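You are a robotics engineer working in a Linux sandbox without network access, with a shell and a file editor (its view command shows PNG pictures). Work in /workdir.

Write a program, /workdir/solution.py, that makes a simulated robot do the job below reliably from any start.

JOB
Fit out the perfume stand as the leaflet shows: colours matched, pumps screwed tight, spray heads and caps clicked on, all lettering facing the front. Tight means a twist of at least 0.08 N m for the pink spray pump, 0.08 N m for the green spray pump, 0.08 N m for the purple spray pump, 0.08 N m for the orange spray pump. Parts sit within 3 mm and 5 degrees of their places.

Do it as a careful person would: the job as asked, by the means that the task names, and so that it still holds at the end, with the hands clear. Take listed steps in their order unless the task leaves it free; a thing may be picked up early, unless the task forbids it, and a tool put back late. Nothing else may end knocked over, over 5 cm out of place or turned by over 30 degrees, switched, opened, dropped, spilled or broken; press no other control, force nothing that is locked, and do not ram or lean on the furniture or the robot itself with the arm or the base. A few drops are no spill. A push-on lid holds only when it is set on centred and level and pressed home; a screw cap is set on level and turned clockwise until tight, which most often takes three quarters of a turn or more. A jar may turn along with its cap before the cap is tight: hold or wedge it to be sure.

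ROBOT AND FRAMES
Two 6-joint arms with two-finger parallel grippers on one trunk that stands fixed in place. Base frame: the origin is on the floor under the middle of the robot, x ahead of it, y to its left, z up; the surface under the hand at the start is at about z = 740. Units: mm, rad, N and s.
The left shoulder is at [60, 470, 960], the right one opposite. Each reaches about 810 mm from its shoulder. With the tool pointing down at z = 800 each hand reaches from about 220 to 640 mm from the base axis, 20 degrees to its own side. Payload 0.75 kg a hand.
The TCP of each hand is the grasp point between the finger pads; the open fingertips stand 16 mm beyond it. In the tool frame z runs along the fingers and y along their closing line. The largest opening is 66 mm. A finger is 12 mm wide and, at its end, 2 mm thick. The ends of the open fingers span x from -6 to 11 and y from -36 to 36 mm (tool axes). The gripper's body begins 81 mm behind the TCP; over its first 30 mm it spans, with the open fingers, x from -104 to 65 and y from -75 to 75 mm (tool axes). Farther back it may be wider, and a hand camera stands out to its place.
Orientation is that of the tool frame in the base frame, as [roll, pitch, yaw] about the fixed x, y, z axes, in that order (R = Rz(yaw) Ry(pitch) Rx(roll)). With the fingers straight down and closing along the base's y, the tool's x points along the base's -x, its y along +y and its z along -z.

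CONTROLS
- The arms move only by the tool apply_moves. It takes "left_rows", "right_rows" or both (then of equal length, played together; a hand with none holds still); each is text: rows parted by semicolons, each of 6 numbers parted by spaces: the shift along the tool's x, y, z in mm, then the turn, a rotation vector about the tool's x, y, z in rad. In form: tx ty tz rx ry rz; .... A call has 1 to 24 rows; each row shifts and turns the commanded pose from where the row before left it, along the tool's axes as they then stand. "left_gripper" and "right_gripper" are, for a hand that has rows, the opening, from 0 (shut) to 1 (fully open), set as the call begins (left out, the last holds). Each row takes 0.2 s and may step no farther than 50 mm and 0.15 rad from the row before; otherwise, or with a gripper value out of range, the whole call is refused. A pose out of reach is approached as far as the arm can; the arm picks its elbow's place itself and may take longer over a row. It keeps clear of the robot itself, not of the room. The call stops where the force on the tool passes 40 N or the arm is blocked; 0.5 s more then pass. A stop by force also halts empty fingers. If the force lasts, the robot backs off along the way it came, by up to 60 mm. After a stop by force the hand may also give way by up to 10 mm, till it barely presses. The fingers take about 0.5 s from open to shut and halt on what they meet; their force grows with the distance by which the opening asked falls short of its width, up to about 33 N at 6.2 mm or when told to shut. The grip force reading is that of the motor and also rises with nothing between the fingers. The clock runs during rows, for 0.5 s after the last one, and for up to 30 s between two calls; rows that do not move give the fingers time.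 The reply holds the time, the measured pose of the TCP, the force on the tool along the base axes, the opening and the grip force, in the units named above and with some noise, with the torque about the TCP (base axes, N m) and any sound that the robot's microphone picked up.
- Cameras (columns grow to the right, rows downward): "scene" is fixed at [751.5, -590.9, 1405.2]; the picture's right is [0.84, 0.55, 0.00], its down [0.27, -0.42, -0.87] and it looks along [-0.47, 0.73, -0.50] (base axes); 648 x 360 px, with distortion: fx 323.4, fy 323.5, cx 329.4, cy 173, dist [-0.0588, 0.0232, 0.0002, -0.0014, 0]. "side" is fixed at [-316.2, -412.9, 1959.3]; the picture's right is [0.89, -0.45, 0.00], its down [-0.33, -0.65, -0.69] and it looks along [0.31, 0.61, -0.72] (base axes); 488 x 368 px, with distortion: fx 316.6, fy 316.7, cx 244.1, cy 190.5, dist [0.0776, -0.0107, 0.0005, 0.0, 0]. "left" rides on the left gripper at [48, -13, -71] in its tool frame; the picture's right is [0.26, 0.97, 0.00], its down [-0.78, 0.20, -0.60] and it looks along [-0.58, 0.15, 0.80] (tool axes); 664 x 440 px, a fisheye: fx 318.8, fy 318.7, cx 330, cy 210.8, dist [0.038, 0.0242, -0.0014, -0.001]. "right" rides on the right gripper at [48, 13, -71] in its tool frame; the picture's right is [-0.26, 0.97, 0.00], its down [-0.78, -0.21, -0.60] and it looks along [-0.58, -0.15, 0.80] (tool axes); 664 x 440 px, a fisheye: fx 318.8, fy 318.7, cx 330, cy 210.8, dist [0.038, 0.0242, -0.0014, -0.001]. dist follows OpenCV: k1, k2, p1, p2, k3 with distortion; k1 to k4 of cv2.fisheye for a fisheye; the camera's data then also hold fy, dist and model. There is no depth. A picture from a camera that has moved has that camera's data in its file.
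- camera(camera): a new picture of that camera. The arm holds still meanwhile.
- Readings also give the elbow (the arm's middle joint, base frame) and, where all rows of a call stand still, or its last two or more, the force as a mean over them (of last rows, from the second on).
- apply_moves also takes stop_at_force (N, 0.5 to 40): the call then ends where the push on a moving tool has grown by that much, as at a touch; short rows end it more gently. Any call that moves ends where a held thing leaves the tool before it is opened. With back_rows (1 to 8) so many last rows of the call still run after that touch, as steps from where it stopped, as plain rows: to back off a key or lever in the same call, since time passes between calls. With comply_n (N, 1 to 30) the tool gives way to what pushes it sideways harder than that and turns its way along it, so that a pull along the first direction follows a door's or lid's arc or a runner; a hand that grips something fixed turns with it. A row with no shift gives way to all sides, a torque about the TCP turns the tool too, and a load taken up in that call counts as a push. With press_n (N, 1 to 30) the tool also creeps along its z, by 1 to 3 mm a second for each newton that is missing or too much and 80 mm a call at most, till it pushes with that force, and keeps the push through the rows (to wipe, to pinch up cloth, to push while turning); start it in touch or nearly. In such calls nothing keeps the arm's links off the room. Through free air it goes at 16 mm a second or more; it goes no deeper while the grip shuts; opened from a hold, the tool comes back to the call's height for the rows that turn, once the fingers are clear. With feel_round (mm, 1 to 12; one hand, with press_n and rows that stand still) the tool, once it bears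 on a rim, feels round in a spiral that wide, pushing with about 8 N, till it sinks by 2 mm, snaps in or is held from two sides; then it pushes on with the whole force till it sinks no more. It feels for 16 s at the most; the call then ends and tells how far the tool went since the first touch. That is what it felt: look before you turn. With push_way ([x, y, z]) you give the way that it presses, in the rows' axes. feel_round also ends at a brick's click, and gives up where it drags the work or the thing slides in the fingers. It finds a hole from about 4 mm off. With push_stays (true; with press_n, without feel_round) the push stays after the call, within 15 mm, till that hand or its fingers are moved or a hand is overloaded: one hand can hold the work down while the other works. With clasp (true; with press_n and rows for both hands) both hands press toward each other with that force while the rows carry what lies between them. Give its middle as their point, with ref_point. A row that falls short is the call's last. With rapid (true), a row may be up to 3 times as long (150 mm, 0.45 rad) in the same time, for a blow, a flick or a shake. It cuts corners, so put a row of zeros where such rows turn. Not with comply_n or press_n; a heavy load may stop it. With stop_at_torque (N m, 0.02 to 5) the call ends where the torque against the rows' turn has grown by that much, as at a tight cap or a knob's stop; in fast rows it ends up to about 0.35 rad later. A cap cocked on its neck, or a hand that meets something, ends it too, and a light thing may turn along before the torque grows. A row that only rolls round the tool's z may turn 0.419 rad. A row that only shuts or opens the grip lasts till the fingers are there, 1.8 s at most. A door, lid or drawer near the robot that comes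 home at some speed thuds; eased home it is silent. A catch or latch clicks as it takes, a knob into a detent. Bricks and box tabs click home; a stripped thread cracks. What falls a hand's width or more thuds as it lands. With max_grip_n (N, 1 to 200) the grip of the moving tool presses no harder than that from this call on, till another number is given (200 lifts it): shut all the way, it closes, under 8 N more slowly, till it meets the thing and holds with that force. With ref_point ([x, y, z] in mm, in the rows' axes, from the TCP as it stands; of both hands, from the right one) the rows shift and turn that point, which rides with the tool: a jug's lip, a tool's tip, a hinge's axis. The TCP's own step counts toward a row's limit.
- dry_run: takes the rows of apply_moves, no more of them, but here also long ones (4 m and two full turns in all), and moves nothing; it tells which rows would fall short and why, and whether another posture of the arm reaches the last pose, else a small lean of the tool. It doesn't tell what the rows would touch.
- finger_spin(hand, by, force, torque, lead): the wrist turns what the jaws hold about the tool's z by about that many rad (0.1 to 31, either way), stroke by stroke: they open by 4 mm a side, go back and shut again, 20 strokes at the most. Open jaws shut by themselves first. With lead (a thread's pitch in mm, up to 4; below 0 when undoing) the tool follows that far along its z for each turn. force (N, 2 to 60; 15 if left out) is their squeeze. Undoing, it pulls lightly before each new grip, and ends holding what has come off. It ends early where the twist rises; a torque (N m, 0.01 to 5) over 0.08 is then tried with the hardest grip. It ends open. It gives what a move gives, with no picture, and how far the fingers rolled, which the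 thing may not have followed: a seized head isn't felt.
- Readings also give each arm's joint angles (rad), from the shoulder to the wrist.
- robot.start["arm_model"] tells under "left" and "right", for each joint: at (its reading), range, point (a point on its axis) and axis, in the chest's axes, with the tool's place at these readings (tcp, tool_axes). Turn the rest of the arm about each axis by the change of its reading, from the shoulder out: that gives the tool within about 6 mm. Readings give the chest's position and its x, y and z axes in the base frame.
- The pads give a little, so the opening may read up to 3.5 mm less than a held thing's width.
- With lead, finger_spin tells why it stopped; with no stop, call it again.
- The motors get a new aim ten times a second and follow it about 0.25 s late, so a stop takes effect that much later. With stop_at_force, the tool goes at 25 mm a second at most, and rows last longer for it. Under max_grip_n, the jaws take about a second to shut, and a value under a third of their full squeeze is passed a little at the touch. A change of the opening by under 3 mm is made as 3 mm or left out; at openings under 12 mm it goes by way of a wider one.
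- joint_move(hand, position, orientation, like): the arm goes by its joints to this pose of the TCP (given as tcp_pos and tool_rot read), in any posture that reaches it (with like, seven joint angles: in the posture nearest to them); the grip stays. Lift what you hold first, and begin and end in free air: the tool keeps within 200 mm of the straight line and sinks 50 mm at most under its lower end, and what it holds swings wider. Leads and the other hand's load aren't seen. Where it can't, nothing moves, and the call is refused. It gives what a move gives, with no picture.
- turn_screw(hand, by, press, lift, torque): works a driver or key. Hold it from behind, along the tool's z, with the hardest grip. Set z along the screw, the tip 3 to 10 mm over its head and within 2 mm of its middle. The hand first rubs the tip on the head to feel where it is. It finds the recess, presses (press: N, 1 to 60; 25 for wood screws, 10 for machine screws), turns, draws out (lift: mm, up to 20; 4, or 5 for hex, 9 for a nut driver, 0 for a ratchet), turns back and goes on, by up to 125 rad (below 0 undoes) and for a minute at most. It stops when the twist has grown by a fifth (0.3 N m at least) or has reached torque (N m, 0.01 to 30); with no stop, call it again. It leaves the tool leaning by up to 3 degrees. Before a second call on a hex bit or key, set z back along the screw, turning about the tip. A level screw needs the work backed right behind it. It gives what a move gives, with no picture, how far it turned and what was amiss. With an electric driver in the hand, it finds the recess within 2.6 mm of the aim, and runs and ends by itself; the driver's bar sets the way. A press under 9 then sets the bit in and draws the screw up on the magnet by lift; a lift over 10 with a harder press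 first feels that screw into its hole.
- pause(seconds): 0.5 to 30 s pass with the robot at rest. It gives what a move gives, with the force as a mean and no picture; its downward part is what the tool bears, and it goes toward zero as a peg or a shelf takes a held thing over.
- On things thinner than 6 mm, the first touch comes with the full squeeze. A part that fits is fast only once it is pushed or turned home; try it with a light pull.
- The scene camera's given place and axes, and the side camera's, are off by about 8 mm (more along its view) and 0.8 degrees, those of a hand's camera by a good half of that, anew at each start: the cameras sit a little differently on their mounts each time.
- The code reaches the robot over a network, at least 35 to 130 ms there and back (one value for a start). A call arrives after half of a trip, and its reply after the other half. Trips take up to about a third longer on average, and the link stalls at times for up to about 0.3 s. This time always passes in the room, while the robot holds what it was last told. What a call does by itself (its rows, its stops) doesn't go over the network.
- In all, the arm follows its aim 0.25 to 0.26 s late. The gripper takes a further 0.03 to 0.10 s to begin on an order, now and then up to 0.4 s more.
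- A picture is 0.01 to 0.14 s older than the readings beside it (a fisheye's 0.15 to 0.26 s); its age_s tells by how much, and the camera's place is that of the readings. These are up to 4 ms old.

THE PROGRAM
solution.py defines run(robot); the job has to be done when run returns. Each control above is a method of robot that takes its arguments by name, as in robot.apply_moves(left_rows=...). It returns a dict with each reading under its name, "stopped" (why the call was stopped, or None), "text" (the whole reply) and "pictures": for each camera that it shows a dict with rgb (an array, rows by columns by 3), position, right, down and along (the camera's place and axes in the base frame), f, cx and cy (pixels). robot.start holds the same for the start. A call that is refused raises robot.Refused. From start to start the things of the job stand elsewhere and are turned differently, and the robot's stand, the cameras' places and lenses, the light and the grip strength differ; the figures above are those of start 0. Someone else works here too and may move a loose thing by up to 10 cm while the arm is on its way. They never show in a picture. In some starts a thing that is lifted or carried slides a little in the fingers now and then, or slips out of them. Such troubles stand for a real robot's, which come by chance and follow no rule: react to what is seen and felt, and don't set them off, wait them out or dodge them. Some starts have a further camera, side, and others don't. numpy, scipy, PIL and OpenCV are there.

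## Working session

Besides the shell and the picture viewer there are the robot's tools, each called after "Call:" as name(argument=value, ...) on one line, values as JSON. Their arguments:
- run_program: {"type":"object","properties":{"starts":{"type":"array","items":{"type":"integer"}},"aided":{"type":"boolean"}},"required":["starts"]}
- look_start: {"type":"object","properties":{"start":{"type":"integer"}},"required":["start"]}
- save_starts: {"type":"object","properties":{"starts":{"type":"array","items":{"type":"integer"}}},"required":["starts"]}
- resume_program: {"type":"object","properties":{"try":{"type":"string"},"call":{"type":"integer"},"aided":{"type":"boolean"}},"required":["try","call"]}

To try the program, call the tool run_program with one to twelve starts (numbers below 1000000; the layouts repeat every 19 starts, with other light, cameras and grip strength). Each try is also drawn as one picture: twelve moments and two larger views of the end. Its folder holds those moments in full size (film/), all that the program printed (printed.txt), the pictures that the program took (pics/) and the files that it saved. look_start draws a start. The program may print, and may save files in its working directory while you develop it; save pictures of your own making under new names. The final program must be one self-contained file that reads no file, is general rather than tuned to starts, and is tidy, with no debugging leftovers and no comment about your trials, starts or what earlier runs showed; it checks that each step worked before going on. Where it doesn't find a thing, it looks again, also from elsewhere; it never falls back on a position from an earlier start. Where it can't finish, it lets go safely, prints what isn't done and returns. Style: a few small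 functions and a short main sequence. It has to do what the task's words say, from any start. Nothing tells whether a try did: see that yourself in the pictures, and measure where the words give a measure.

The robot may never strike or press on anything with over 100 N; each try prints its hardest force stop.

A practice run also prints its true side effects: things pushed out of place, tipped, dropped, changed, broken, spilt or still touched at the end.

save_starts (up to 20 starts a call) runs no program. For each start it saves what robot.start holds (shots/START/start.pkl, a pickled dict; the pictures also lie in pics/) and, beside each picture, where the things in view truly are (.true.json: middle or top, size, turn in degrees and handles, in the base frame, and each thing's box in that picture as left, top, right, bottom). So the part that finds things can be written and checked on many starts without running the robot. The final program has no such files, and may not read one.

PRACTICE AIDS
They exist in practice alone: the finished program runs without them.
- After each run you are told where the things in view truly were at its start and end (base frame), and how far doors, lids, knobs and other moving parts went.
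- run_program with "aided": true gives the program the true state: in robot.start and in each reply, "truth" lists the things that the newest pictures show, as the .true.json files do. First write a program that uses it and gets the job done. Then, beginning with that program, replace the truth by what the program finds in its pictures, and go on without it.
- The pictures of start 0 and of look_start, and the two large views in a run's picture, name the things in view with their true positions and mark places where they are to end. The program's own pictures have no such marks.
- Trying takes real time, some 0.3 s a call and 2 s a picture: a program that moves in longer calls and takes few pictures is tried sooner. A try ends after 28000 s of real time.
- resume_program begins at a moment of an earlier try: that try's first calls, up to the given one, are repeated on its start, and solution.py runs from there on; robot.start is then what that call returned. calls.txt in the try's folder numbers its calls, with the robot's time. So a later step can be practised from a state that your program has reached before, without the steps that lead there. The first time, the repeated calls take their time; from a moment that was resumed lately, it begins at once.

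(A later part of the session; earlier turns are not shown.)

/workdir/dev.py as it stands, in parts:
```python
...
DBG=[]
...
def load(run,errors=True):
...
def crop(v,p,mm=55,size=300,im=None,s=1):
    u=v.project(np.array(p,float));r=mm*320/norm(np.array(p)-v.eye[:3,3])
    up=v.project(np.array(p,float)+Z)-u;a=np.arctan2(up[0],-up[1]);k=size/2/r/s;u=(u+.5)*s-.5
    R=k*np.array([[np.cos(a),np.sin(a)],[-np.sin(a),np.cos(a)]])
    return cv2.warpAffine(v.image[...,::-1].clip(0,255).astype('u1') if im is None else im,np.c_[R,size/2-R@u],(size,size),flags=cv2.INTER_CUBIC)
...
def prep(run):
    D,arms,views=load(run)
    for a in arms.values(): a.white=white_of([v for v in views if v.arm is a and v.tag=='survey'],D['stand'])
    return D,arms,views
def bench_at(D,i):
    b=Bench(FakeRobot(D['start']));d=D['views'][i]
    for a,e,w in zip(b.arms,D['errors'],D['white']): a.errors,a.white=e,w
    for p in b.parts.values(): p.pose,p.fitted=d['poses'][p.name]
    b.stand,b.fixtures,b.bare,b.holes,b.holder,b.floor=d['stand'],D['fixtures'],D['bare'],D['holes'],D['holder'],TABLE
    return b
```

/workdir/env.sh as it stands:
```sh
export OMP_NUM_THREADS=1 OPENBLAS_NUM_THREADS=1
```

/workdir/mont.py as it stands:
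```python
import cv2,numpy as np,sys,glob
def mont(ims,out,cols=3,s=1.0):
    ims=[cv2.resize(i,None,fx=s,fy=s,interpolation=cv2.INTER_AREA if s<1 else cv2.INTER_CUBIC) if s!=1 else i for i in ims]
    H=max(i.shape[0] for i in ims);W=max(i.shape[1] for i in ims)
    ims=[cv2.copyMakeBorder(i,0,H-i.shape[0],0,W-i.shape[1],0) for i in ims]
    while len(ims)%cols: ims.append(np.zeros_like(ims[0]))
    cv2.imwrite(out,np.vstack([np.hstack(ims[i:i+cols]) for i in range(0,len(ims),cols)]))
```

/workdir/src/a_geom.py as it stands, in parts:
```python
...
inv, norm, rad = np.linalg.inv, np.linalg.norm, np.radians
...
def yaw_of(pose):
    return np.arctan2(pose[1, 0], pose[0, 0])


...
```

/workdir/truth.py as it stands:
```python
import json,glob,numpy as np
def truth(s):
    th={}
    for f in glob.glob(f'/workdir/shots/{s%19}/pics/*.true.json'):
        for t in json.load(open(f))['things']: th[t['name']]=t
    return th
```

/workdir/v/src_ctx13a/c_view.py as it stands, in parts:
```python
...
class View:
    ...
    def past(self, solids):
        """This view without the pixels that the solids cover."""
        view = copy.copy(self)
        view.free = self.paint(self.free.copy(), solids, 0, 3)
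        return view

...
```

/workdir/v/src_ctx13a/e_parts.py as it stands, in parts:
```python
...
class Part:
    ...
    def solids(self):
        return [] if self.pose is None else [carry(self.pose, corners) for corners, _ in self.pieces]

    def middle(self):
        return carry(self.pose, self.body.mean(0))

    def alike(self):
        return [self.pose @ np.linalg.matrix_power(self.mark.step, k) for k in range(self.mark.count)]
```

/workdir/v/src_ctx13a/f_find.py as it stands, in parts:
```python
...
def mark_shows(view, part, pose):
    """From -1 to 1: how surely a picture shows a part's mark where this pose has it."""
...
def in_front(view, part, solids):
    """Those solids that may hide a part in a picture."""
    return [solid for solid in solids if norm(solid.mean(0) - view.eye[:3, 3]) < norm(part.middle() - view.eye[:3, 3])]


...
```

Call:
run_program(starts=[171,173,176,178,179,181,182,183,185,186,188,189], aided=true)

```text
start 171: the program ran to its end; ended at 1213 s after 717 calls; force stops 0; side effects: none; picture: runs/025_start171/film.png
truly, at the start (base frame, mm): tester stand middle [395.0, 93.0, 755.0], turned 110.0 degrees; pink perfume bottle middle [543.0, 401.0, 775.0], turned -121.0 degrees; green perfume bottle middle [356.0, 369.0, 783.0], turned -77.0 degrees; purple perfume bottle middle [479.0, 330.0, 783.0], turned 9.0 degrees; orange perfume bottle middle [368.0, 310.0, 783.0], turned -134.0 degrees; name plate middle [315.0, 358.0, 760.0], turned -91.0 degrees; pink spray pump middle [490.0, -137.0, 791.0], turned -90.0 degrees; pink spray head middle [350.0, -227.0, 755.0], turned -90.0 degrees; pink perfume cap middle [415.0, -182.0, 767.0], turned -90.0 degrees; green spray pump middle [490.0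, -227.0, 791.0], turned -90.0 degrees; green spray head middle [350.0, -92.0, 755.0], turned -90.0 degrees; green perfume cap middle [415.0, -137.0, 767.0], turned -90.0 degrees; purple spray pump middle [490.0, -92.0, 791.0], turned -90.0 degrees; purple spray head middle [350.0, -182.0, 755.0], turned -90.0 degrees; purple perfume cap middle [415.0, -227.0, 767.0], turned -90.0 degrees; orange spray pump middle [490.0, -182.0, 791.0], turned -90.0 degrees
truly, at the end (base frame, mm): tester stand middle [395.0, 93.0, 755.0], turned 110.0 degrees; pink perfume bottle middle [413.0, 9.0, 785.0], turned 109.0 degrees; green perfume bottle middle [394.0, 62.0, 785.0], turned 109.0 degrees; purple perfume bottle middle [375.0, 116.0, 785.0], turned 110.0 degrees; orange perfume bottle middle [356.0, 170.0, 785.0], turned 110.0 degrees; name plate middle [423.0, 102.0, 772.0], turned 110.0 degrees; pink spray pump middle [413.0, 9.0, 798.0], turned 88.0 degrees; pink perfume cap middle [413.0, 9.0, 829.0], turned -134.0 degrees; green spray pump middle [394.0, 62.0, 798.0], turned 120.0 degrees; green perfume cap middle [394.0, 62.0, 829.0], turned -91.0 degrees; purple spray pump middle [375.0, 116.0, 798.0], turned 98.0 degrees; purple perfume cap middle [375.0, 116.0, 829.0], turned -11.0 degrees; orange spray pump middle [356.0, 170.0, 798.0], turned 157.0 degrees; orange perfume cap middle [356.0, 170.0, 829.0], turned -95.0 degrees; bottle board middle [398.0, 357.0, 748.0], turned -91.0 degrees; blue towel middle [426.0, -636.0, 745.0], its own corners [[421.0, -691.0, 748.0], [291.0, -805.0, 743.0], [533.0, -807.0, 743.0], [579.0, -509.0, 743.0]], 72% lying open
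things are not as they seemed
Not done: nothing

start 173: the program ran to its end; ended at 1444 s after 882 calls; force stops 0; side effects: none; picture: runs/025_start173/film.png
truly, at the start (base frame, mm): tester stand middle [498.0, 52.0, 755.0], turned 85.0 degrees; pink perfume bottle middle [642.0, 319.0, 775.0], turned -39.0 degrees; green perfume bottle middle [379.0, 408.0, 756.0], turned 121.0 degrees; purple perfume bottle middle [544.0, 229.0, 783.0], turned -68.0 degrees; orange perfume bottle middle [447.0, 218.0, 783.0], turned -4.0 degrees; name plate middle [362.0, 268.0, 760.0], turned -89.0 degrees; pink spray pump middle [540.0, -187.0, 791.0], turned -90.0 degrees; pink spray head middle [400.0, -278.0, 755.0], turned -90.0 degrees; pink perfume cap middle [465.0, -233.0, 767.0], turned -90.0 degrees; green spray pump middle [540.0, -278.0, 791.0], turned -90.0 degrees; green spray head middle [400.0, -143.0, 755.0], turned -90.0 degrees; green perfume cap middle [465.0, -188.0, 767.0], turned -90.0 degrees; purple spray pump middle [540.0, -143.0, 791.0], turned -90.0 degrees; purple spray head middle [400.0, -233.0, 755.0], turned -90.0 degrees; purple perfume cap middle [481.0, -294.0, 761.0], turned 149.0 degrees; orange spray pump middle [540.0, -233.0, 791.0], turned -90.0 degrees
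truly, at the end (base frame, mm): tester stand middle [498.0, 52.0, 755.0], turned 85.0 degrees; pink perfume bottle middle [479.0, -32.0, 785.0], turned 84.0 degrees; green perfume bottle middle [484.0, 25.0, 785.0], turned 85.0 degrees; purple perfume bottle middle [489.0, 81.0, 785.0], turned 85.0 degrees; orange perfume bottle middle [494.0, 139.0, 785.0], turned 85.0 degrees; name plate middle [527.0, 49.0, 772.0], turned 85.0 degrees; pink spray pump middle [479.0, -32.0, 798.0], turned 111.0 degrees; pink perfume cap middle [479.0, -32.0, 829.0], turned -88.0 degrees; green spray pump middle [484.0, 25.0, 798.0], turned 168.0 degrees; green perfume cap middle [484.0, 25.0, 829.0], turned -113.0 degrees; purple spray pump middle [489.0, 81.0, 798.0], turned 142.0 degrees; purple perfume cap middle [489.0, 81.0, 829.0], turned -2.0 degrees; orange spray pump middle [494.0, 139.0, 798.0], turned -161.0 degrees; orange perfume cap middle [494.0, 139.0, 829.0], turned -32.0 degrees; blue towel middle [476.0, -686.0, 745.0], its own corners [[470.0, -741.0, 748.0], [341.0, -855.0, 743.0], [583.0, -857.0, 743.0], [629.0, -559.0, 743.0]], 72% lying open; bottle board middle [446.0, 271.0, 748.0], turned -89.0 degrees
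the green bottle does not go into its seat
the fingers did not close well on the green pump
Not done: nothing

start 176: the program ran to its end; ended at 1308 s after 793 calls; force stops 0; side effects: none; picture: runs/025_start176/film.png
truly, at the start (base frame, mm): tester stand middle [367.0, 44.0, 755.0], turned -95.0 degrees; pink perfume bottle middle [490.0, 370.0, 756.0], turned 100.0 degrees; green perfume bottle middle [280.0, 343.0, 783.0], turned -80.0 degrees; purple perfume bottle middle [425.0, 235.0, 783.0], turned 143.0 degrees; orange perfume bottle middle [278.0, 187.0, 756.0], turned -24.0 degrees; name plate middle [236.0, 309.0, 760.0], turned -91.0 degrees; pink spray pump middle [384.0, -175.0, 791.0], turned -88.0 degrees; pink spray head middle [236.0, -276.0, 755.0], turned -38.0 degrees; pink perfume cap middle [310.0, -222.0, 767.0], turned -88.0 degrees; green spray pump middle [387.0, -265.0, 791.0], turned -88.0 degrees; green spray head middle [243.0, -134.0, 755.0], turned -88.0 degrees; green perfume cap middle [309.0, -177.0, 767.0], turned -88.0 degrees; purple spray pump middle [383.0, -130.0, 791.0], turned -88.0 degrees; purple spray head middle [245.0, -224.0, 755.0], turned -88.0 degrees; purple perfume cap middle [312.0, -267.0, 767.0], turned -88.0 degrees; orange spray pump middle [385.0, -220.0, 791.0], turned -88.0 degrees
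truly, at the end (base frame, mm): tester stand middle [367.0, 44.0, 755.0], turned -95.0 degrees; pink perfume bottle middle [384.0, 128.0, 785.0], turned -95.0 degrees; green perfume bottle middle [380.0, 71.0, 785.0], turned -95.0 degrees; purple perfume bottle middle [375.0, 15.0, 785.0], turned -95.0 degrees; orange perfume bottle middle [370.0, -43.0, 785.0], turned -95.0 degrees; name plate middle [337.0, 47.0, 772.0], turned -95.0 degrees; pink spray pump middle [384.0, 128.0, 798.0], turned 169.0 degrees; pink perfume cap middle [384.0, 128.0, 829.0], turned -144.0 degrees; green spray pump middle [380.0, 71.0, 798.0], turned 72.0 degrees; green perfume cap middle [380.0, 71.0, 829.0], turned -143.0 degrees; purple spray pump middle [375.0, 15.0, 798.0], turned 100.0 degrees; purple perfume cap middle [375.0, 15.0, 829.0], turned -77.0 degrees; orange spray pump middle [370.0, -43.0, 798.0], turned 104.0 degrees; orange perfume cap middle [370.0, -43.0, 829.0], turned -99.0 degrees; blue towel middle [326.0, -686.0, 745.0], its own corners [[320.0, -741.0, 748.0], [191.0, -855.0, 743.0], [433.0, -857.0, 743.0], [479.0, -559.0, 743.0]], 72% lying open; bottle board middle [319.0, 309.0, 748.0], turned -91.0 degrees
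the orange head is not where it was
Not done: nothing

start 178: the program ran to its end; ended at 1405 s after 864 calls; force stops 0; side effects: none; picture: runs/025_start178/film.png
truly, at the start (base frame, mm): tester stand middle [413.0, 46.0, 755.0], turned -83.0 degrees; pink perfume bottle middle [519.0, 353.0, 783.0], turned 125.0 degrees; green perfume bottle middle [465.0, 271.0, 783.0], turned -88.0 degrees; purple perfume bottle middle [582.0, 318.0, 756.0], turned -136.0 degrees; orange perfume bottle middle [394.0, 267.0, 783.0], turned -74.0 degrees; name plate middle [335.0, 290.0, 760.0], turned -90.0 degrees; pink spray pump middle [488.0, -182.0, 791.0], turned -90.0 degrees; pink spray head middle [348.0, -271.0, 755.0], turned -90.0 degrees; pink perfume cap middle [413.0, -227.0, 767.0], turned -90.0 degrees; green spray pump middle [488.0, -272.0, 791.0], turned -90.0 degrees; green spray head middle [349.0, -136.0, 755.0], turned -90.0 degrees; green perfume cap middle [413.0, -182.0, 767.0], turned -90.0 degrees; purple spray pump middle [489.0, -137.0, 791.0], turned -90.0 degrees; purple spray head middle [348.0, -226.0, 755.0], turned -90.0 degrees; purple perfume cap middle [413.0, -272.0, 767.0], turned -90.0 degrees; orange spray pump middle [488.0, -227.0, 791.0], turned -90.0 degrees
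truly, at the end (base frame, mm): tester stand middle [413.0, 46.0, 755.0], turned -83.0 degrees; pink perfume bottle middle [414.0, 133.0, 785.0], turned -83.0 degrees; green perfume bottle middle [420.0, 75.0, 785.0], turned -83.0 degrees; purple perfume bottle middle [427.0, 19.0, 785.0], turned -84.0 degrees; orange perfume bottle middle [434.0, -38.0, 785.0], turned -84.0 degrees; name plate middle [384.0, 42.0, 772.0], turned -83.0 degrees; pink spray pump middle [414.0, 133.0, 798.0], turned 168.0 degrees; pink perfume cap middle [414.0, 133.0, 829.0], turned -111.0 degrees; green spray pump middle [420.0, 75.0, 798.0], turned 157.0 degrees; green perfume cap middle [420.0, 75.0, 829.0], turned -113.0 degrees; purple spray pump middle [427.0, 19.0, 798.0], turned 99.0 degrees; purple perfume cap middle [427.0, 19.0, 829.0], turned -115.0 degrees; orange spray pump middle [434.0, -38.0, 798.0], turned 110.0 degrees; orange perfume cap middle [434.0, -38.0, 829.0], turned -81.0 degrees; blue towel middle [426.0, -686.0, 745.0], its own corners [[420.0, -741.0, 748.0], [291.0, -855.0, 743.0], [533.0, -857.0, 743.0], [579.0, -559.0, 743.0]], 72% lying open; bottle board middle [419.0, 289.0, 748.0], turned -90.0 degrees
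the purple bottle does not go into its rest
the left arm was stopped in row 5 (left hand): the held thing left the tool; the commanded pose is now the measured one
the left arm was stopped in row 4 (left hand): the held thing left the tool; the commanded pose is now the measured one
the left arm was stopped in row 1 (left hand): the held thing left the tool; the commanded pose is now the measured one
the purple bottle has slid to the fingertips
Not done: nothing

start 179: the program ran to its end; ended at 1218 s after 745 calls; force stops 0; side effects: none; picture: runs/025_start179/film.png
truly, at the start (base frame, mm): tester stand middle [427.0, 81.0, 755.0], turned -74.0 degrees; pink perfume bottle middle [608.0, 402.0, 775.0], turned -72.0 degrees; green perfume bottle middle [404.0, 401.0, 783.0], turned -104.0 degrees; purple perfume bottle middle [509.0, 216.0, 756.0], turned 94.0 degrees; orange perfume bottle middle [404.0, 266.0, 783.0], turned 111.0 degrees; name plate middle [331.0, 339.0, 760.0], turned -89.0 degrees; pink spray pump middle [490.0, -137.0, 791.0], turned -90.0 degrees; pink spray head middle [366.0, -238.0, 755.0], turned 59.0 degrees; pink perfume cap middle [415.0, -182.0, 767.0], turned -90.0 degrees; green spray pump middle [490.0, -227.0, 791.0], turned -90.0 degrees; green spray head middle [350.0, -92.0, 755.0], turned -90.0 degrees; green perfume cap middle [415.0, -137.0, 767.0], turned -90.0 degrees; purple spray pump middle [490.0, -92.0, 791.0], turned -90.0 degrees; purple spray head middle [350.0, -182.0, 755.0], turned -90.0 degrees; purple perfume cap middle [415.0, -227.0, 767.0], turned -90.0 degrees; orange spray pump middle [490.0, -182.0, 791.0], turned -90.0 degrees
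truly, at the end (base frame, mm): tester stand middle [427.0, 81.0, 755.0], turned -74.0 degrees; pink perfume bottle middle [413.0, 167.0, 785.0], turned -74.0 degrees; green perfume bottle middle [429.0, 112.0, 785.0], turned -74.0 degrees; purple perfume bottle middle [445.0, 57.0, 785.0], turned -74.0 degrees; orange perfume bottle middle [461.0, 2.0, 785.0], turned -74.0 degrees; name plate middle [399.0, 74.0, 772.0], turned -74.0 degrees; pink spray pump middle [413.0, 167.0, 798.0], turned 164.0 degrees; pink perfume cap middle [413.0, 167.0, 829.0], turned -52.0 degrees; green spray pump middle [429.0, 112.0, 798.0], turned 155.0 degrees; green perfume cap middle [429.0, 112.0, 829.0], turned -109.0 degrees; purple spray pump middle [445.0, 57.0, 798.0], turned 109.0 degrees; purple perfume cap middle [445.0, 57.0, 829.0], turned -13.0 degrees; orange spray pump middle [461.0, 2.0, 798.0], turned 108.0 degrees; orange perfume cap middle [461.0, 2.0, 829.0], turned -97.0 degrees; bottle board middle [415.0, 341.0, 748.0], turned -89.0 degrees; blue towel middle [426.0, -636.0, 745.0], its own corners [[421.0, -691.0, 748.0], [291.0, -805.0, 743.0], [533.0, -807.0, 743.0], [579.0, -509.0, 743.0]], 72% lying open
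Not done: nothing

start 181: the program ran to its end; ended at 1231 s after 764 calls; force stops 0; side effects: none; picture: runs/025_start181/film.png
truly, at the start (base frame, mm): tester stand middle [316.0, 55.0, 755.0], turned -140.0 degrees; pink perfume bottle middle [401.0, 330.0, 783.0], turned 121.0 degrees; green perfume bottle middle [291.0, 401.0, 756.0], turned 167.0 degrees; purple perfume bottle middle [445.0, 247.0, 756.0], turned -89.0 degrees; orange perfume bottle middle [242.0, 300.0, 783.0], turned 79.0 degrees; name plate middle [209.0, 286.0, 760.0], turned -92.0 degrees; pink spray pump middle [390.0, -187.0, 791.0], turned -90.0 degrees; pink spray head middle [250.0, -277.0, 755.0], turned -90.0 degrees; pink perfume cap middle [315.0, -232.0, 767.0], turned -90.0 degrees; green spray pump middle [390.0, -277.0, 791.0], turned -90.0 degrees; green spray head middle [250.0, -142.0, 755.0], turned -90.0 degrees; green perfume cap middle [315.0, -187.0, 767.0], turned -90.0 degrees; purple spray pump middle [356.0, -111.0, 753.0], turned 156.0 degrees; purple spray head middle [250.0, -232.0, 755.0], turned -90.0 degrees; purple perfume cap middle [315.0, -277.0, 767.0], turned -90.0 degrees; orange spray pump middle [390.0, -232.0, 791.0], turned -90.0 degrees
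truly, at the end (base frame, mm): tester stand middle [316.0, 55.0, 755.0], turned -140.0 degrees; pink perfume bottle middle [388.0, 102.0, 785.0], turned -140.0 degrees; green perfume bottle middle [344.0, 65.0, 785.0], turned -139.0 degrees; purple perfume bottle middle [301.0, 28.0, 785.0], turned -141.0 degrees; orange perfume bottle middle [258.0, -9.0, 785.0], turned -141.0 degrees; name plate middle [297.0, 76.0, 772.0], turned -140.0 degrees; pink spray pump middle [388.0, 102.0, 798.0], turned 148.0 degrees; pink perfume cap middle [388.0, 102.0, 829.0], turned -110.0 degrees; green spray pump middle [344.0, 65.0, 798.0], turned 132.0 degrees; green perfume cap middle [344.0, 65.0, 829.0], turned -7.0 degrees; purple spray pump middle [301.0, 28.0, 798.0], turned 32.0 degrees; purple perfume cap middle [301.0, 28.0, 829.0], turned -56.0 degrees; orange spray pump middle [258.0, -9.0, 798.0], turned 117.0 degrees; orange perfume cap middle [258.0, -9.0, 829.0], turned -73.0 degrees; blue towel middle [326.0, -686.0, 745.0], its own corners [[321.0, -741.0, 748.0], [191.0, -855.0, 743.0], [433.0, -857.0, 743.0], [479.0, -559.0, 743.0]], 72% lying open; bottle board middle [292.0, 285.0, 748.0], turned -92.0 degrees
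the green cap is not where it was
Not done: nothing

start 182: the program ran to its end; ended at 1261 s after 762 calls; force stops 0; side effects: none; picture: runs/025_start182/film.png
truly, at the start (base frame, mm): tester stand middle [452.0, 92.0, 755.0], turned 102.0 degrees; pink perfume bottle middle [643.0, 391.0, 775.0], turned 45.0 degrees; green perfume bottle middle [376.0, 419.0, 783.0], turned -176.0 degrees; purple perfume bottle middle [491.0, 254.0, 756.0], turned -153.0 degrees; orange perfume bottle middle [383.0, 301.0, 783.0], turned -142.0 degrees; name plate middle [313.0, 327.0, 760.0], turned -74.0 degrees; pink spray pump middle [474.0, -141.0, 791.0], turned -91.0 degrees; pink spray head middle [333.0, -229.0, 755.0], turned -91.0 degrees; pink perfume cap middle [398.0, -185.0, 767.0], turned -91.0 degrees; green spray pump middle [473.0, -231.0, 791.0], turned -91.0 degrees; green spray head middle [335.0, -94.0, 755.0], turned -91.0 degrees; green perfume cap middle [399.0, -140.0, 767.0], turned -91.0 degrees; purple spray pump middle [447.0, -92.0, 763.0], turned -113.0 degrees; purple spray head middle [333.0, -184.0, 755.0], turned -91.0 degrees; purple perfume cap middle [398.0, -230.0, 767.0], turned -91.0 degrees; orange spray pump middle [473.0, -186.0, 791.0], turned -91.0 degrees
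truly, at the end (base frame, mm): tester stand middle [452.0, 92.0, 755.0], turned 102.0 degrees; pink perfume bottle middle [459.0, 6.0, 785.0], turned 102.0 degrees; green perfume bottle middle [447.0, 62.0, 785.0], turned 101.0 degrees; purple perfume bottle middle [436.0, 117.0, 785.0], turned 102.0 degrees; orange perfume bottle middle [424.0, 173.0, 785.0], turned 102.0 degrees; name plate middle [481.0, 98.0, 772.0], turned 102.0 degrees; pink spray pump middle [459.0, 6.0, 798.0], turned 90.0 degrees; pink perfume cap middle [459.0, 6.0, 829.0], turned -124.0 degrees; green spray pump middle [447.0, 62.0, 798.0], turned 142.0 degrees; green perfume cap middle [447.0, 62.0, 829.0], turned -138.0 degrees; purple spray pump middle [436.0, 117.0, 798.0], turned -33.0 degrees; purple perfume cap middle [436.0, 117.0, 829.0], turned -1.0 degrees; orange spray pump middle [424.0, 173.0, 798.0], turned 174.0 degrees; orange perfume cap middle [424.0, 173.0, 829.0], turned -112.0 degrees; bottle board middle [393.0, 351.0, 748.0], turned -74.0 degrees; blue towel middle [426.0, -636.0, 745.0], its own corners [[420.0, -691.0, 748.0], [291.0, -805.0, 743.0], [533.0, -807.0, 743.0], [579.0, -509.0, 743.0]], 72% lying open
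the right hand finds no free way
Not done: nothing

start 183: the program ran to its end; ended at 1082 s after 706 calls; force stops 0; side effects: none; picture: runs/025_start183/film.png
truly, at the start (base frame, mm): tester stand middle [408.0, -43.0, 755.0], turned -103.0 degrees; pink perfume bottle middle [659.0, 238.0, 775.0], turned 107.0 degrees; green perfume bottle middle [415.0, 231.0, 783.0], turned -149.0 degrees; purple perfume bottle middle [476.0, 246.0, 783.0], turned -127.0 degrees; orange perfume bottle middle [355.0, 204.0, 783.0], turned -59.0 degrees; name plate middle [303.0, 200.0, 760.0], turned -94.0 degrees; pink spray pump middle [490.0, -287.0, 791.0], turned -90.0 degrees; pink spray head middle [350.0, -377.0, 755.0], turned -90.0 degrees; pink perfume cap middle [415.0, -332.0, 767.0], turned -90.0 degrees; green spray pump middle [490.0, -377.0, 791.0], turned -90.0 degrees; green spray head middle [336.0, -228.0, 755.0], turned -66.0 degrees; green perfume cap middle [415.0, -287.0, 767.0], turned -90.0 degrees; purple spray pump middle [490.0, -243.0, 791.0], turned -90.0 degrees; purple spray head middle [338.0, -346.0, 755.0], turned -33.0 degrees; purple perfume cap middle [415.0, -377.0, 767.0], turned -90.0 degrees; orange spray pump middle [490.0, -332.0, 791.0], turned -90.0 degrees
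truly, at the end (base frame, mm): tester stand middle [408.0, -44.0, 755.0], turned -103.0 degrees; pink perfume bottle middle [437.0, 37.0, 785.0], turned -103.0 degrees; green perfume bottle middle [424.0, -18.0, 785.0], turned -103.0 degrees; purple perfume bottle middle [412.0, -74.0, 785.0], turned -105.0 degrees; orange perfume bottle middle [399.0, -130.0, 785.0], turned -104.0 degrees; name plate middle [379.0, -38.0, 772.0], turned -103.0 degrees; pink perfume cap middle [437.0, 37.0, 829.0], turned -133.0 degrees; green spray pump middle [424.0, -18.0, 798.0], turned 122.0 degrees; green perfume cap middle [424.0, -18.0, 829.0], turned -79.0 degrees; purple spray pump middle [412.0, -74.0, 798.0], turned 111.0 degrees; purple perfume cap middle [412.0, -74.0, 829.0], turned -62.0 degrees; orange perfume cap middle [399.0, -130.0, 829.0], turned -64.0 degrees; pump board middle [418.0, -311.0, 771.0], turned -90.0 degrees; bottle board middle [388.0, 194.0, 748.0], turned -94.0 degrees; blue towel middle [426.0, -786.0, 745.0], its own corners [[420.0, -841.0, 748.0], [291.0, -955.0, 743.0], [533.0, -957.0, 743.0], [579.0, -659.0, 743.0]], 72% lying open
Not done: nothing

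start 185: the program ran to its end; ended at 1144 s after 731 calls; force stops 0; side effects: none; picture: runs/025_start185/film.png
truly, at the start (base frame, mm): tester stand middle [456.0, -11.0, 755.0], turned -79.0 degrees; pink perfume bottle middle [578.0, 122.0, 775.0], turned 130.0 degrees; green perfume bottle middle [451.0, 381.0, 756.0], turned 22.0 degrees; purple perfume bottle middle [668.0, 286.0, 775.0], turned 108.0 degrees; orange perfume bottle middle [423.0, 223.0, 783.0], turned -164.0 degrees; name plate middle [385.0, 240.0, 760.0], turned -90.0 degrees; pink spray pump middle [540.0, -237.0, 791.0], turned -90.0 degrees; pink spray head middle [400.0, -327.0, 755.0], turned -90.0 degrees; pink perfume cap middle [465.0, -282.0, 767.0], turned -90.0 degrees; green spray pump middle [540.0, -327.0, 791.0], turned -90.0 degrees; green spray head middle [400.0, -192.0, 755.0], turned -90.0 degrees; green perfume cap middle [465.0, -237.0, 767.0], turned -90.0 degrees; purple spray pump middle [540.0, -192.0, 791.0], turned -90.0 degrees; purple spray head middle [400.0, -282.0, 755.0], turned -90.0 degrees; purple perfume cap middle [465.0, -327.0, 767.0], turned -90.0 degrees; orange spray pump middle [540.0, -282.0, 791.0], turned -90.0 degrees
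truly, at the end (base frame, mm): tester stand middle [456.0, -11.0, 755.0], turned -79.0 degrees; pink perfume bottle middle [450.0, 75.0, 785.0], turned -79.0 degrees; green perfume bottle middle [461.0, 19.0, 785.0], turned -79.0 degrees; purple perfume bottle middle [473.0, -37.0, 785.0], turned -79.0 degrees; orange perfume bottle middle [484.0, -92.0, 785.0], turned -79.0 degrees; name plate middle [428.0, -17.0, 772.0], turned -78.0 degrees; pink spray pump middle [450.0, 75.0, 798.0], turned 158.0 degrees; pink perfume cap middle [450.0, 75.0, 829.0], turned -109.0 degrees; green spray pump middle [461.0, 19.0, 798.0], turned 133.0 degrees; green perfume cap middle [461.0, 19.0, 829.0], turned -14.0 degrees; purple spray pump middle [473.0, -37.0, 798.0], turned 102.0 degrees; purple perfume cap middle [473.0, -37.0, 829.0], turned -68.0 degrees; orange spray pump middle [484.0, -92.0, 798.0], turned 116.0 degrees; orange perfume cap middle [484.0, -92.0, 829.0], turned -168.0 degrees; blue towel middle [476.0, -736.0, 745.0], its own corners [[470.0, -791.0, 748.0], [341.0, -905.0, 743.0], [583.0, -907.0, 743.0], [629.0, -609.0, 743.0]], 72% lying open; bottle board middle [469.0, 240.0, 748.0], turned -90.0 degrees
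Not done: nothing

start 186: the program ran to its end; ended at 1513 s after 970 calls; force stops 0; side effects: none; picture: runs/025_start186/film.png
truly, at the start (base frame, mm): tester stand middle [512.0, 140.0, 755.0], turned -105.0 degrees; pink perfume bottle middle [572.0, 391.0, 783.0], turned 131.0 degrees; green perfume bottle middle [436.0, 464.0, 783.0], turned -70.0 degrees; purple perfume bottle middle [637.0, 383.0, 756.0], turned -100.0 degrees; orange perfume bottle middle [465.0, 342.0, 783.0], turned 143.0 degrees; name plate middle [395.0, 396.0, 760.0], turned -83.0 degrees; pink spray pump middle [540.0, -87.0, 791.0], turned -90.0 degrees; pink spray head middle [381.0, -197.0, 755.0], turned -116.0 degrees; pink perfume cap middle [465.0, -132.0, 767.0], turned -90.0 degrees; green spray pump middle [540.0, -177.0, 791.0], turned -90.0 degrees; green spray head middle [400.0, -42.0, 755.0], turned -90.0 degrees; green perfume cap middle [465.0, -87.0, 767.0], turned -90.0 degrees; purple spray pump middle [540.0, -42.0, 791.0], turned -90.0 degrees; purple spray head middle [400.0, -132.0, 755.0], turned -90.0 degrees; purple perfume cap middle [465.0, -177.0, 767.0], turned -90.0 degrees; orange spray pump middle [540.0, -132.0, 791.0], turned -90.0 degrees
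truly, at the end (base frame, mm): tester stand middle [512.0, 140.0, 755.0], turned -105.0 degrees; pink perfume bottle middle [544.0, 220.0, 785.0], turned -105.0 degrees; green perfume bottle middle [529.0, 165.0, 785.0], turned -105.0 degrees; purple perfume bottle middle [515.0, 110.0, 785.0], turned -105.0 degrees; orange perfume bottle middle [500.0, 55.0, 785.0], turned -105.0 degrees; name plate middle [484.0, 148.0, 772.0], turned -105.0 degrees; pink spray pump middle [544.0, 220.0, 798.0], turned 45.0 degrees; pink perfume cap middle [544.0, 220.0, 829.0], turned -29.0 degrees; green spray pump middle [529.0, 165.0, 798.0], turned 137.0 degrees; green perfume cap middle [529.0, 165.0, 829.0], turned -8.0 degrees; purple spray pump middle [515.0, 110.0, 798.0], turned 60.0 degrees; purple perfume cap middle [515.0, 110.0, 829.0], turned -10.0 degrees; orange spray pump middle [500.0, 55.0, 798.0], turned 140.0 degrees; orange perfume cap middle [500.0, 55.0, 829.0], turned -84.0 degrees; bottle board middle [478.0, 407.0, 748.0], turned -83.0 degrees; blue towel middle [476.0, -586.0, 745.0], its own corners [[471.0, -641.0, 748.0], [341.0, -755.0, 743.0], [583.0, -757.0, 743.0], [629.0, -458.0, 743.0]], 72% lying open
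the purple bottle is not where it was
the purple head does not go into its seat
Not done: nothing

start 188: the program ran to its end; ended at 1109 s after 720 calls; force stops 0; side effects: none; picture: runs/025_start188/film.png
truly, at the start (base frame, mm): tester stand middle [318.0, 84.0, 755.0], turned -101.0 degrees; pink perfume bottle middle [493.0, 362.0, 775.0], turned -12.0 degrees; green perfume bottle middle [298.0, 381.0, 783.0], turned -101.0 degrees; purple perfume bottle middle [462.0, 231.0, 756.0], turned -135.0 degrees; orange perfume bottle middle [302.0, 311.0, 783.0], turned -94.0 degrees; name plate middle [230.0, 342.0, 760.0], turned -87.0 degrees; pink spray pump middle [390.0, -138.0, 791.0], turned -90.0 degrees; pink spray head middle [250.0, -228.0, 755.0], turned -90.0 degrees; pink perfume cap middle [315.0, -183.0, 767.0], turned -90.0 degrees; green spray pump middle [390.0, -228.0, 791.0], turned -90.0 degrees; green spray head middle [250.0, -93.0, 755.0], turned -90.0 degrees; green perfume cap middle [315.0, -138.0, 767.0], turned -90.0 degrees; purple spray pump middle [390.0, -93.0, 791.0], turned -90.0 degrees; purple spray head middle [250.0, -183.0, 755.0], turned -90.0 degrees; purple perfume cap middle [302.0, -246.0, 761.0], turned -165.0 degrees; orange spray pump middle [390.0, -183.0, 791.0], turned -90.0 degrees
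truly, at the end (base frame, mm): tester stand middle [318.0, 83.0, 755.0], turned -101.0 degrees; pink perfume bottle middle [345.0, 165.0, 785.0], turned -101.0 degrees; green perfume bottle middle [334.0, 109.0, 785.0], turned -101.0 degrees; purple perfume bottle middle [323.0, 53.0, 785.0], turned -101.0 degrees; orange perfume bottle middle [312.0, -3.0, 785.0], turned -101.0 degrees; name plate middle [289.0, 90.0, 772.0], turned -101.0 degrees; pink spray pump middle [345.0, 165.0, 798.0], turned 139.0 degrees; pink spray head middle [345.0, 165.0, 835.0], turned -144.0 degrees; pink perfume cap middle [345.0, 165.0, 829.0], turned -102.0 degrees; green spray pump middle [334.0, 109.0, 798.0], turned 79.0 degrees; green spray head middle [334.0, 109.0, 835.0], turned -71.0 degrees; green perfume cap middle [334.0, 109.0, 829.0], turned -124.0 degrees; purple spray pump middle [323.0, 53.0, 798.0], turned 107.0 degrees; purple spray head middle [323.0, 53.0, 835.0], turned -150.0 degrees; purple perfume cap middle [323.0, 53.0, 829.0], turned -178.0 degrees; orange spray pump middle [312.0, -3.0, 798.0], turned 111.0 degrees
the right hand finds no free way
Not done: nothing

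start 189: the program ran to its end; ended at 1334 s after 886 calls; force stops 1, the hardest at 40 N; side effects: none; picture: runs/025_start189/film.png
truly, at the start (base frame, mm): tester stand middle [344.0, -81.0, 755.0], turned 159.0 degrees; pink perfume bottle middle [472.0, 82.0, 775.0], turned 165.0 degrees; green perfume bottle middle [327.0, 84.0, 756.0], turned 82.0 degrees; purple perfume bottle middle [510.0, 283.0, 756.0], turned -69.0 degrees; orange perfume bottle middle [336.0, 240.0, 783.0], turned 128.0 degrees; name plate middle [263.0, 215.0, 760.0], turned -95.0 degrees; pink spray pump middle [432.0, -278.0, 791.0], turned -89.0 degrees; pink spray head middle [294.0, -371.0, 755.0], turned -89.0 degrees; pink perfume cap middle [358.0, -325.0, 767.0], turned -89.0 degrees; green spray pump middle [434.0, -368.0, 791.0], turned -89.0 degrees; green spray head middle [283.0, -228.0, 755.0], turned -137.0 degrees; green perfume cap middle [357.0, -280.0, 767.0], turned -89.0 degrees; purple spray pump middle [432.0, -233.0, 791.0], turned -89.0 degrees; purple spray head middle [293.0, -326.0, 755.0], turned -89.0 degrees; purple perfume cap middle [359.0, -370.0, 767.0], turned -89.0 degrees; orange spray pump middle [433.0, -323.0, 791.0], turned -89.0 degrees
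truly, at the end (base frame, mm): tester stand middle [345.0, -80.0, 755.0], turned 159.0 degrees; pink perfume bottle middle [420.0, -121.0, 785.0], turned 158.0 degrees; green perfume bottle middle [367.0, -100.0, 785.0], turned 159.0 degrees; purple perfume bottle middle [314.0, -79.0, 785.0], turned 159.0 degrees; orange perfume bottle middle [261.0, -58.0, 785.0], turned 158.0 degrees; name plate middle [356.0, -53.0, 772.0], turned -21.0 degrees; pink spray pump middle [420.0, -121.0, 798.0], turned 100.0 degrees; pink perfume cap middle [420.0, -121.0, 829.0], turned -94.0 degrees; green spray pump middle [367.0, -100.0, 798.0], turned 128.0 degrees; green perfume cap middle [367.0, -100.0, 829.0], turned -63.0 degrees; purple spray pump middle [314.0, -79.0, 798.0], turned 113.0 degrees; purple perfume cap middle [314.0, -79.0, 829.0], turned -51.0 degrees; orange spray pump middle [261.0, -58.0, 798.0], turned 127.0 degrees; orange perfume cap middle [261.0, -58.0, 829.0], turned -174.0 degrees; pump board middle [361.0, -303.0, 771.0], turned -90.0 degrees; bottle board middle [346.0, 211.0, 748.0], turned -94.0 degrees
the left arm was stopped in row 6 (left hand): the force on the tool passed its limit at 40 N (the readings are from after the stop); the commanded pose is now the measured one
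the gold plate does not go into its rest
the gold plate does not go into its rest
the left hand cannot reach there
Not done: nothing
```

```bash
cd /workdir; grep -E "identify gold" runs/025_start189/trace.txt | head -1 | cut -c1-170; awk '/(TRANSFER|inspect) gold plate/{f=1} f{print}' runs/025_start189/trace.txt | cut -c1-170 | sed 's/  */ /g' | grep -v -E " (lead|plan) " | cut -d' ' -f1,3- | head -100
```

```text
c59 t102 v28 identify gold plate ([273.02 211.76 747.47] [-0.  0.  1.]) [ 0.46 -0.52]
c680 v140 TRANSFER gold plate left lean [14.97 4. ] True [361.26 -54.22 754.08]
c685 v142 locate gold plate [ 0.15 1.19 -1.53] [ 0.01 0.06 -0.12] 2.03
c688 v142 glide [ -5.34 5.57 -11.25] [ 1.02 -0.47 0.01]
c689 v142 glide [-1.68 1.4 -7.97] [-1.13 -0.14 -0.86]
c690 v142 grip 2.20 33.00
c695 v144 stand [-0.4 -0.93 -1.52] [ 0.15 -0.02 0.25] 0.63 91
c699 v145 glide [ 0.81 -3.37 -1. ] [ 1.96 -3.19 3.97]
c700 v145 glide [-2.41 3.56 -5.86] [-1.71 2.19 -2.54]
c701 v145 glide [ 3.51 -1.77 -6.09] [-0.41 -0.32 0.38]
c702 v145 wagged [ 1.77 0.43 11.97]
c705 v145 twists (0.19 -0.23 0.00)
c706 v145 glide [ 4.08 -4.25 2.77] [-1.34 0.09 2.72]
c707 v145 glide [-0.1 1.07 -9.58] [-1.5 -0.2 6.14]
c708 v145 TEXT stopped in row 6 (left hand): the force on the tool passed its limit at 40 N (the readings are from after the stop); the commanded pose is now the me
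c708 v145 TROUBLE the left arm was stopped in row 6 (left hand): the force on the tool passed its limit at 40 N (the readings are from after the stop); the commande
c715 v146 glide [ -3.68 8.71 -13.86] [-0.52 0.9 -0.99]
c716 v146 glide [-0.6 -0.54 -7.07] [-0.79 1.23 -1.2 ]
c717 v146 glide [ 2.48 -5.26 1.9 ] [ 0.96 -0.84 -0.9 ]
c718 v146 wagged [-2.34 1.77 15.46]
c721 v146 twists (0.07 -0.03 0.10)
c721 v146 TROUBLE the gold plate does not go into its rest 
c728 v147 glide [-2.56 0.76 -9.09] [0.19 0.02 0.77]
c729 v147 glide [-1.1 0.78 -8.78] [ 0.86 -0.26 0.36]
c730 v147 wagged [-0.25 1.73 13.37]
c733 v147 twists (0.13 -0.03 0.13)
c733 v147 TROUBLE the gold plate does not go into its rest 
c740 v148 glide [ -4.3 0.44 -11.48] [-0.99 1.44 0.29]
c741 v148 glide [-0.04 -0.84 -8.34] [-0.41 -0.34 0.3 ]
c742 v148 wagged [-0.77 -0.25 13.68]
c745 v148 twists (0.16 -0.08 0.06)
c746 v148 glide [1.92 4.02 0.16] [ 1.5 -1.82 1.42]
c747 v148 glide [ -4.37 0.82 -11.74] [1.41 0.99 0.24]
c748 v148 push 3 -0.38 (0.50 2.90 14.70) 0
c762 v153 identify gold plate ([274.55 215.13 748.39] [ 0. -0. 1.]) [ 0.22 -0.5 ]
c762 v153 TRANSFER gold plate left lean [20.02 9. ] True [360.74 -55.12 752.57]
c767 v155 locate gold plate [-0.51 -0.5 -0.05] [ 0.01 -0.1 0.1 ] 2.29
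c770 v155 glide [ -1.85 7.42 -11.32] [ 0.27 -0.19 0.51]
c771 v155 glide [-1.94 0.38 -8.51] [-0.02 0.21 0.26]
c772 v155 grip 2.20 32.90
c777 v157 stand [-0.21 0.07 -0.25] [ 0.1 0.14 -0.17] 0.50 126
c781 v158 glide [ -5.75 2.12 -11.86] [2.44 0.15 2.62]
c782 v158 glide [ -3.29 1.04 -12.02] [-0.09 -0.77 -0.27]
c783 v158 wagged [-0.28 -4.32 17.35]
c786 v158 twists (0.01 0.01 0.04)
c792 v160 stand [-0.37 -0.6 0.21] [ 0.02 0.06 -0.24] 0.55 117
c796 v161 glide [-3.77 -0.9 -7.53] [1.44 1.14 0.35]
c797 v161 glide [-2.03 -0.26 -8.3 ] [-0.6 0.95 -0.51]
c798 v161 glide [ 2.04 -2.8 4.01] [-0.27 0.12 -0.76]
c799 v161 wagged [-0.71 -3.05 18.58]
c802 v161 twists (0.07 -0.05 0.05)
c808 v163 stand [0.16 0.4 1.38] [-0.09 -0.24 -0.56] 0.30 74
c816 v167 stand again [1.06 0.24 0.53] 0.83
c820 v169 stand [-1. -0.12 0.02] [-0.04 -0.07 -0.56] 0.51 78
c822 v170 TROUBLE the left hand cannot reach there 
c829 v171 glide [ -4.17 6.87 -14.37] [ 0.66 -0.86 0.5 ]
c830 v171 glide [-3.07 0.68 -8.31] [-0.58 0.98 -0.32]
c831 v171 glide [ 3.29 -4.6 2.51] [ 0.27 -0.55 0.19]
c832 v171 wagged [ 1.16 -4.41 16.49]
c835 v171 twists (0.23 -0.06 0.14)
c836 v171 glide [-6.53 3.1 -7.57] [-0.21 1.55 -1.05]
c837 v171 glide [ 4.1 -5.04 -4.98] [ 0.38 -0.21 0.69]
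c838 v171 push 3 1.31 (2.40 -3.90 22.10) 0
c852 v176 identify gold plate ([270.93 205.2 749.84] [-0. -0. 1.]) [ 0.22 -0.5 ]
c852 v176 TRANSFER gold plate left lean [15.1 4. ] True [360.58 -55.61 753.08]
c856 v178 locate gold plate [ 0.11 1.13 -1.71] [-0. -0.05 0.03] 1.69
c859 v178 glide [ -2.22 6.64 -11.75] [ 0.5 1.35 -2.65]
c860 v178 glide [-0.27 -5.85 -3.25] [1.22 0.62 0.72]
c861 v178 glide [-1.23 -0.96 -1.35] [-0.09 -0.23 0.12]
c862 v178 grip 2.20 32.80
c867 v180 stand [ 0.02 0.36 -0.45] [ 0.13 -0.08 0.64] 0.66 92
c871 v181 glide [ -3.46 3.16 -14.41] [-0.68 0.12 0.35]
c872 v181 glide [ 1.86 2.71 -10.68] [ 0.1 -0.3 -1.85]
c873 v181 wagged [ 0.84 -1.21 18.74]
c876 v181 twists (0.26 -0.15 0.20)
c877 v181 glide [ 4.44 -1.17 -7.74] [-0.93 0.31 1.56]
c878 v181 glide [ -1.16 2.71 -11.12] [-0.21 0.1 1.12]
c879 v181 push 3 -2.71 (-11.80 21.10 11.40) 0
c884 v182 plate 1 [0. 0. 0. 0. 1. 0. 0. 0. 0.] (9.03 2.09 2.09)
c886 v182 END cpu 74.94 ()
```

```bash
cd /workdir && . ./env.sh && cat > t79.py <<'E'
from dev import *
run,name,tn,lo=sys.argv[1],sys.argv[2],sys.argv[3],int(sys.argv[4])
D=pickle.load(open(f'runs/{run}/dev.pkl','rb'))
for i,v in enumerate(D['views']):
    if i>=lo:
        p=v['poses'][name][0];t=v['truth'].get(tn)
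        print(i,v['side'],v['held'],None if p is None else (p[:3,3].round(),round(np.degrees(yaw_of(p)))),t and (t['centre'],t['yaw'],t.get('tilt')))
E
python t79.py 025_start189 "gold plate" "name plate" 139 | cut -c1-150
```

```text
139 right orange cap (array([273., 212., 747.]), -95) ([263.0, 215.0, 760.0], -95.0, 0)
140 left None (array([273., 212., 747.]), -95) ([263.0, 215.0, 760.0], -95.0, 0)
141 left None (array([273., 212., 747.]), -95) ([263.0, 215.0, 760.0], -95.0, 0)
142 left gold plate (array([273., 213., 746.]), -95) ([346.0, -63.0, 876.0], 158.0, 11)
143 left gold plate (array([273., 213., 746.]), -95) ([345.0, -18.0, 830.0], 158.0, 11)
144 left gold plate (array([273., 213., 746.]), -95) ([355.0, -53.0, 823.0], 159.0, 11)
145 left gold plate (array([273., 213., 746.]), -95) ([265.0, 213.0, 814.0], -95.0, 4)
146 left gold plate (array([273., 213., 746.]), -95) ([262.0, 212.0, 809.0], -95.0, 11)
147 left gold plate (array([273., 213., 746.]), -95) ([262.0, 210.0, 805.0], -95.0, 15)
148 left None None ([265.0, 219.0, 760.0], -95.0, 0)
149 left None None ([265.0, 219.0, 760.0], -95.0, 0)
150 left None None ([265.0, 219.0, 760.0], -95.0, 0)
151 left None None ([265.0, 219.0, 760.0], -95.0, 0)
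152 left None None ([265.0, 219.0, 760.0], -95.0, 0)
153 left None (array([275., 215., 748.]), -95) ([265.0, 219.0, 760.0], -95.0, 0)
154 left None (array([275., 215., 748.]), -95) ([265.0, 219.0, 760.0], -95.0, 0)
155 left gold plate (array([274., 215., 748.]), -95) ([372.0, -27.0, 827.0], 159.0, 12)
156 left gold plate (array([274., 215., 748.]), -95) ([345.0, -63.0, 871.0], 159.0, 11)
157 left gold plate (array([274., 215., 748.]), -95) ([351.0, -54.0, 819.0], 159.0, 12)
158 left gold plate (array([274., 215., 748.]), -95) ([380.0, -30.0, 831.0], 159.0, 11)
159 left gold plate (array([274., 215., 748.]), -95) ([348.0, -64.0, 872.0], 159.0, 11)
160 left gold plate (array([274., 215., 748.]), -95) ([352.0, -56.0, 820.0], 158.0, 11)
161 left gold plate (array([274., 215., 748.]), -95) ([369.0, -28.0, 850.0], 159.0, 10)
162 left gold plate (array([274., 215., 748.]), -95) ([336.0, -39.0, 826.0], 159.0, 11)
163 left gold plate (array([274., 215., 748.]), -95) ([338.0, -65.0, 967.0], 118.0, 5)
164 left gold plate (array([274., 215., 748.]), -95) ([358.0, -33.0, 923.0], -144.0, 14)
165 left gold plate (array([274., 215., 748.]), -95) ([298.0, 14.0, 943.0], 118.0, 30)
166 left gold plate (array([274., 215., 748.]), -95) ([298.0, -69.0, 923.0], 21.0, 13)
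167 left gold plate (array([274., 215., 748.]), -95) ([370.0, -29.0, 852.0], 158.0, 11)
168 left gold plate (array([274., 215., 748.]), -95) ([340.0, -40.0, 823.0], 159.0, 11)
169 left gold plate (array([274., 215., 748.]), -95) ([351.0, -55.0, 825.0], 158.0, 11)
170 left gold plate (array([274., 215., 748.]), -95) ([264.0, 216.0, 810.0], 85.0, 10)
171 left None None ([261.0, 209.0, 764.0], 84.0, 10)
172 left None None ([261.0, 209.0, 764.0], 84.0, 10)
173 left None None ([261.0, 209.0, 764.0], 84.0, 10)
174 left None None ([261.0, 209.0, 764.0], 84.0, 10)
175 left None None ([261.0, 209.0, 764.0], 84.0, 10)
176 left None (array([271., 205., 750.]), -94) ([261.0, 209.0, 764.0], 84.0, 10)
177 left None (array([271., 205., 750.]), -94) ([261.0, 209.0, 764.0], 84.0, 10)
178 left gold plate (array([271., 206., 748.]), -94) ([344.0, -64.0, 880.0], -22.0, 15)
179 left gold plate (array([271., 206., 748.]), -94) ([345.0, -20.0, 829.0], -22.0, 16)
180 left gold plate (array([271., 206., 748.]), -94) ([355.0, -51.0, 826.0], -22.0, 16)
181 left None (array([364., -57., 760.]), 158) ([356.0, -53.0, 772.0], -21.0, 0)
```

```bash
cd /workdir && . ./env.sh && cat > t80.py <<'E'
from dev import *
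run=sys.argv[1]
D,arms,views=prep(run)
L=[x for x in D['log'] if x[0]!='DBG' and x[3][0]=='plate']
for x in L[-1:]:
    n=x[3][1]
    for i in range(x[2]-n,x[2]):
        b=bench_at(D,i);p=b.parts['plate','gold'];v=views[i];DBG.clear()
        clear=v.past(in_front(v,p,b.solids(p)))
        s=[mark_shows(clear,p,pose) for pose in p.alike()]
        print(run,i,n,np.round(s,2),DBG,'dist %.0f'%norm(v.eye[:3,3]-p.middle()))
        cv2.imwrite(f'v/pl_{run}.png',crop(v,p.middle(),75,260)[70:190])
E
ls runs | grep -E "^02[45]" | xargs -P2 -n1 timeout 100 python t80.py 2>&1 | sed 's/np.float[0-9]*//g' | cut -c1-150 | sort; python - <<'E'
import cv2,glob,numpy as np
fs=sorted(glob.glob('/workdir/v/pl_02[45]*.png'));ims=[cv2.putText(cv2.imread(f),f[-7:-4],(3,14),0,.5,(0,0,255)) for f in fs]
ims+=[ims[0]*0]*(-len(ims)%6)
cv2.imwrite('/workdir/v/show.png',np.vstack([np.hstack(ims[i:i+6]) for i in range(0,len(ims),6)]))
E
```

```text
024_start153 148 1 [-0.39  0.  ] [('gold plate', (0.77), (0.62), (1.0), (0.068))] dist 213
024_start154 191 1 [-0.15  0.  ] [('gold plate', (0.42), (0.16), (1.0), (0.053))] dist 224
024_start155 149 1 [0.25 0.  ] [('gold plate', (0.62), (0.57), (1.0), (0.122))] dist 176
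024_start156 144 1 [-0.28  0.  ] [('gold plate', (0.59), (0.51), (1.0), (0.073))] dist 178
024_start158 197 1 [-0.16  0.  ] [('gold plate', (0.6), (0.52), (1.0), (0.085))] dist 179
024_start160 241 1 [-0.13  0.  ] [('gold plate', (0.67), (0.67), (1.0), (0.09))] dist 177
024_start161 178 1 [0.39 0.  ] [('gold plate', (0.78), (0.62), (0.99), (0.132))] dist 214
024_start165 151 1 [0.14 0.  ] [('gold plate', (0.79), (0.64), (0.91), (0.111))] dist 214
024_start168 146 1 [0.36 0.  ] [('gold plate', (0.61), (0.55), (1.0), (0.132))] dist 177
024_start170 163 1 [0.15 0.  ] [('gold plate', (0.78), (0.6), (1.0), (0.113))] dist 216
025_start171 147 1 [-0.52  0.  ] [('gold plate', (0.78), (0.63), (1.0), (0.059))] dist 212
025_start173 176 1 [-0.13  0.  ] [('gold plate', (0.44), (0.18), (1.0), (0.065))] dist 221
025_start176 163 1 [0.22 0.  ] [('gold plate', (0.67), (0.67), (1.0), (0.116))] dist 177
025_start178 179 1 [0.23 0.  ] [('gold plate', (0.79), (0.64), (0.99), (0.118))] dist 213
025_start179 143 1 [0.18 0.  ] [('gold plate', (0.64), (0.63), (1.0), (0.115))] dist 175
025_start181 157 1 [-0.4  0. ] [('gold plate', (0.78), (0.62), (0.91), (0.067))] dist 214
025_start182 152 1 [-0.24  0.  ] [('gold plate', (0.54), (0.3), (1.0), (0.06))] dist 214
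025_start183 143 1 [0.11 0.  ] [('gold plate', (0.76), (0.56), (0.99), (0.11))] dist 217
025_start185 148 1 [0.43 0.  ] [('gold plate', (0.68), (0.71), (0.93), (0.13))] dist 175
025_start186 194 1 [-0.31  0.  ] [('gold plate', (0.76), (0.59), (1.0), (0.074))] dist 213
025_start188 146 1 [0.66 0.  ] [('gold plate', (0.67), (0.66), (1.0), (0.18))] dist 177
025_start189 181 1 [-0.66  0.  ] [('gold plate', (0.67), (0.66), (1.0), (0.045))] dist 177
```

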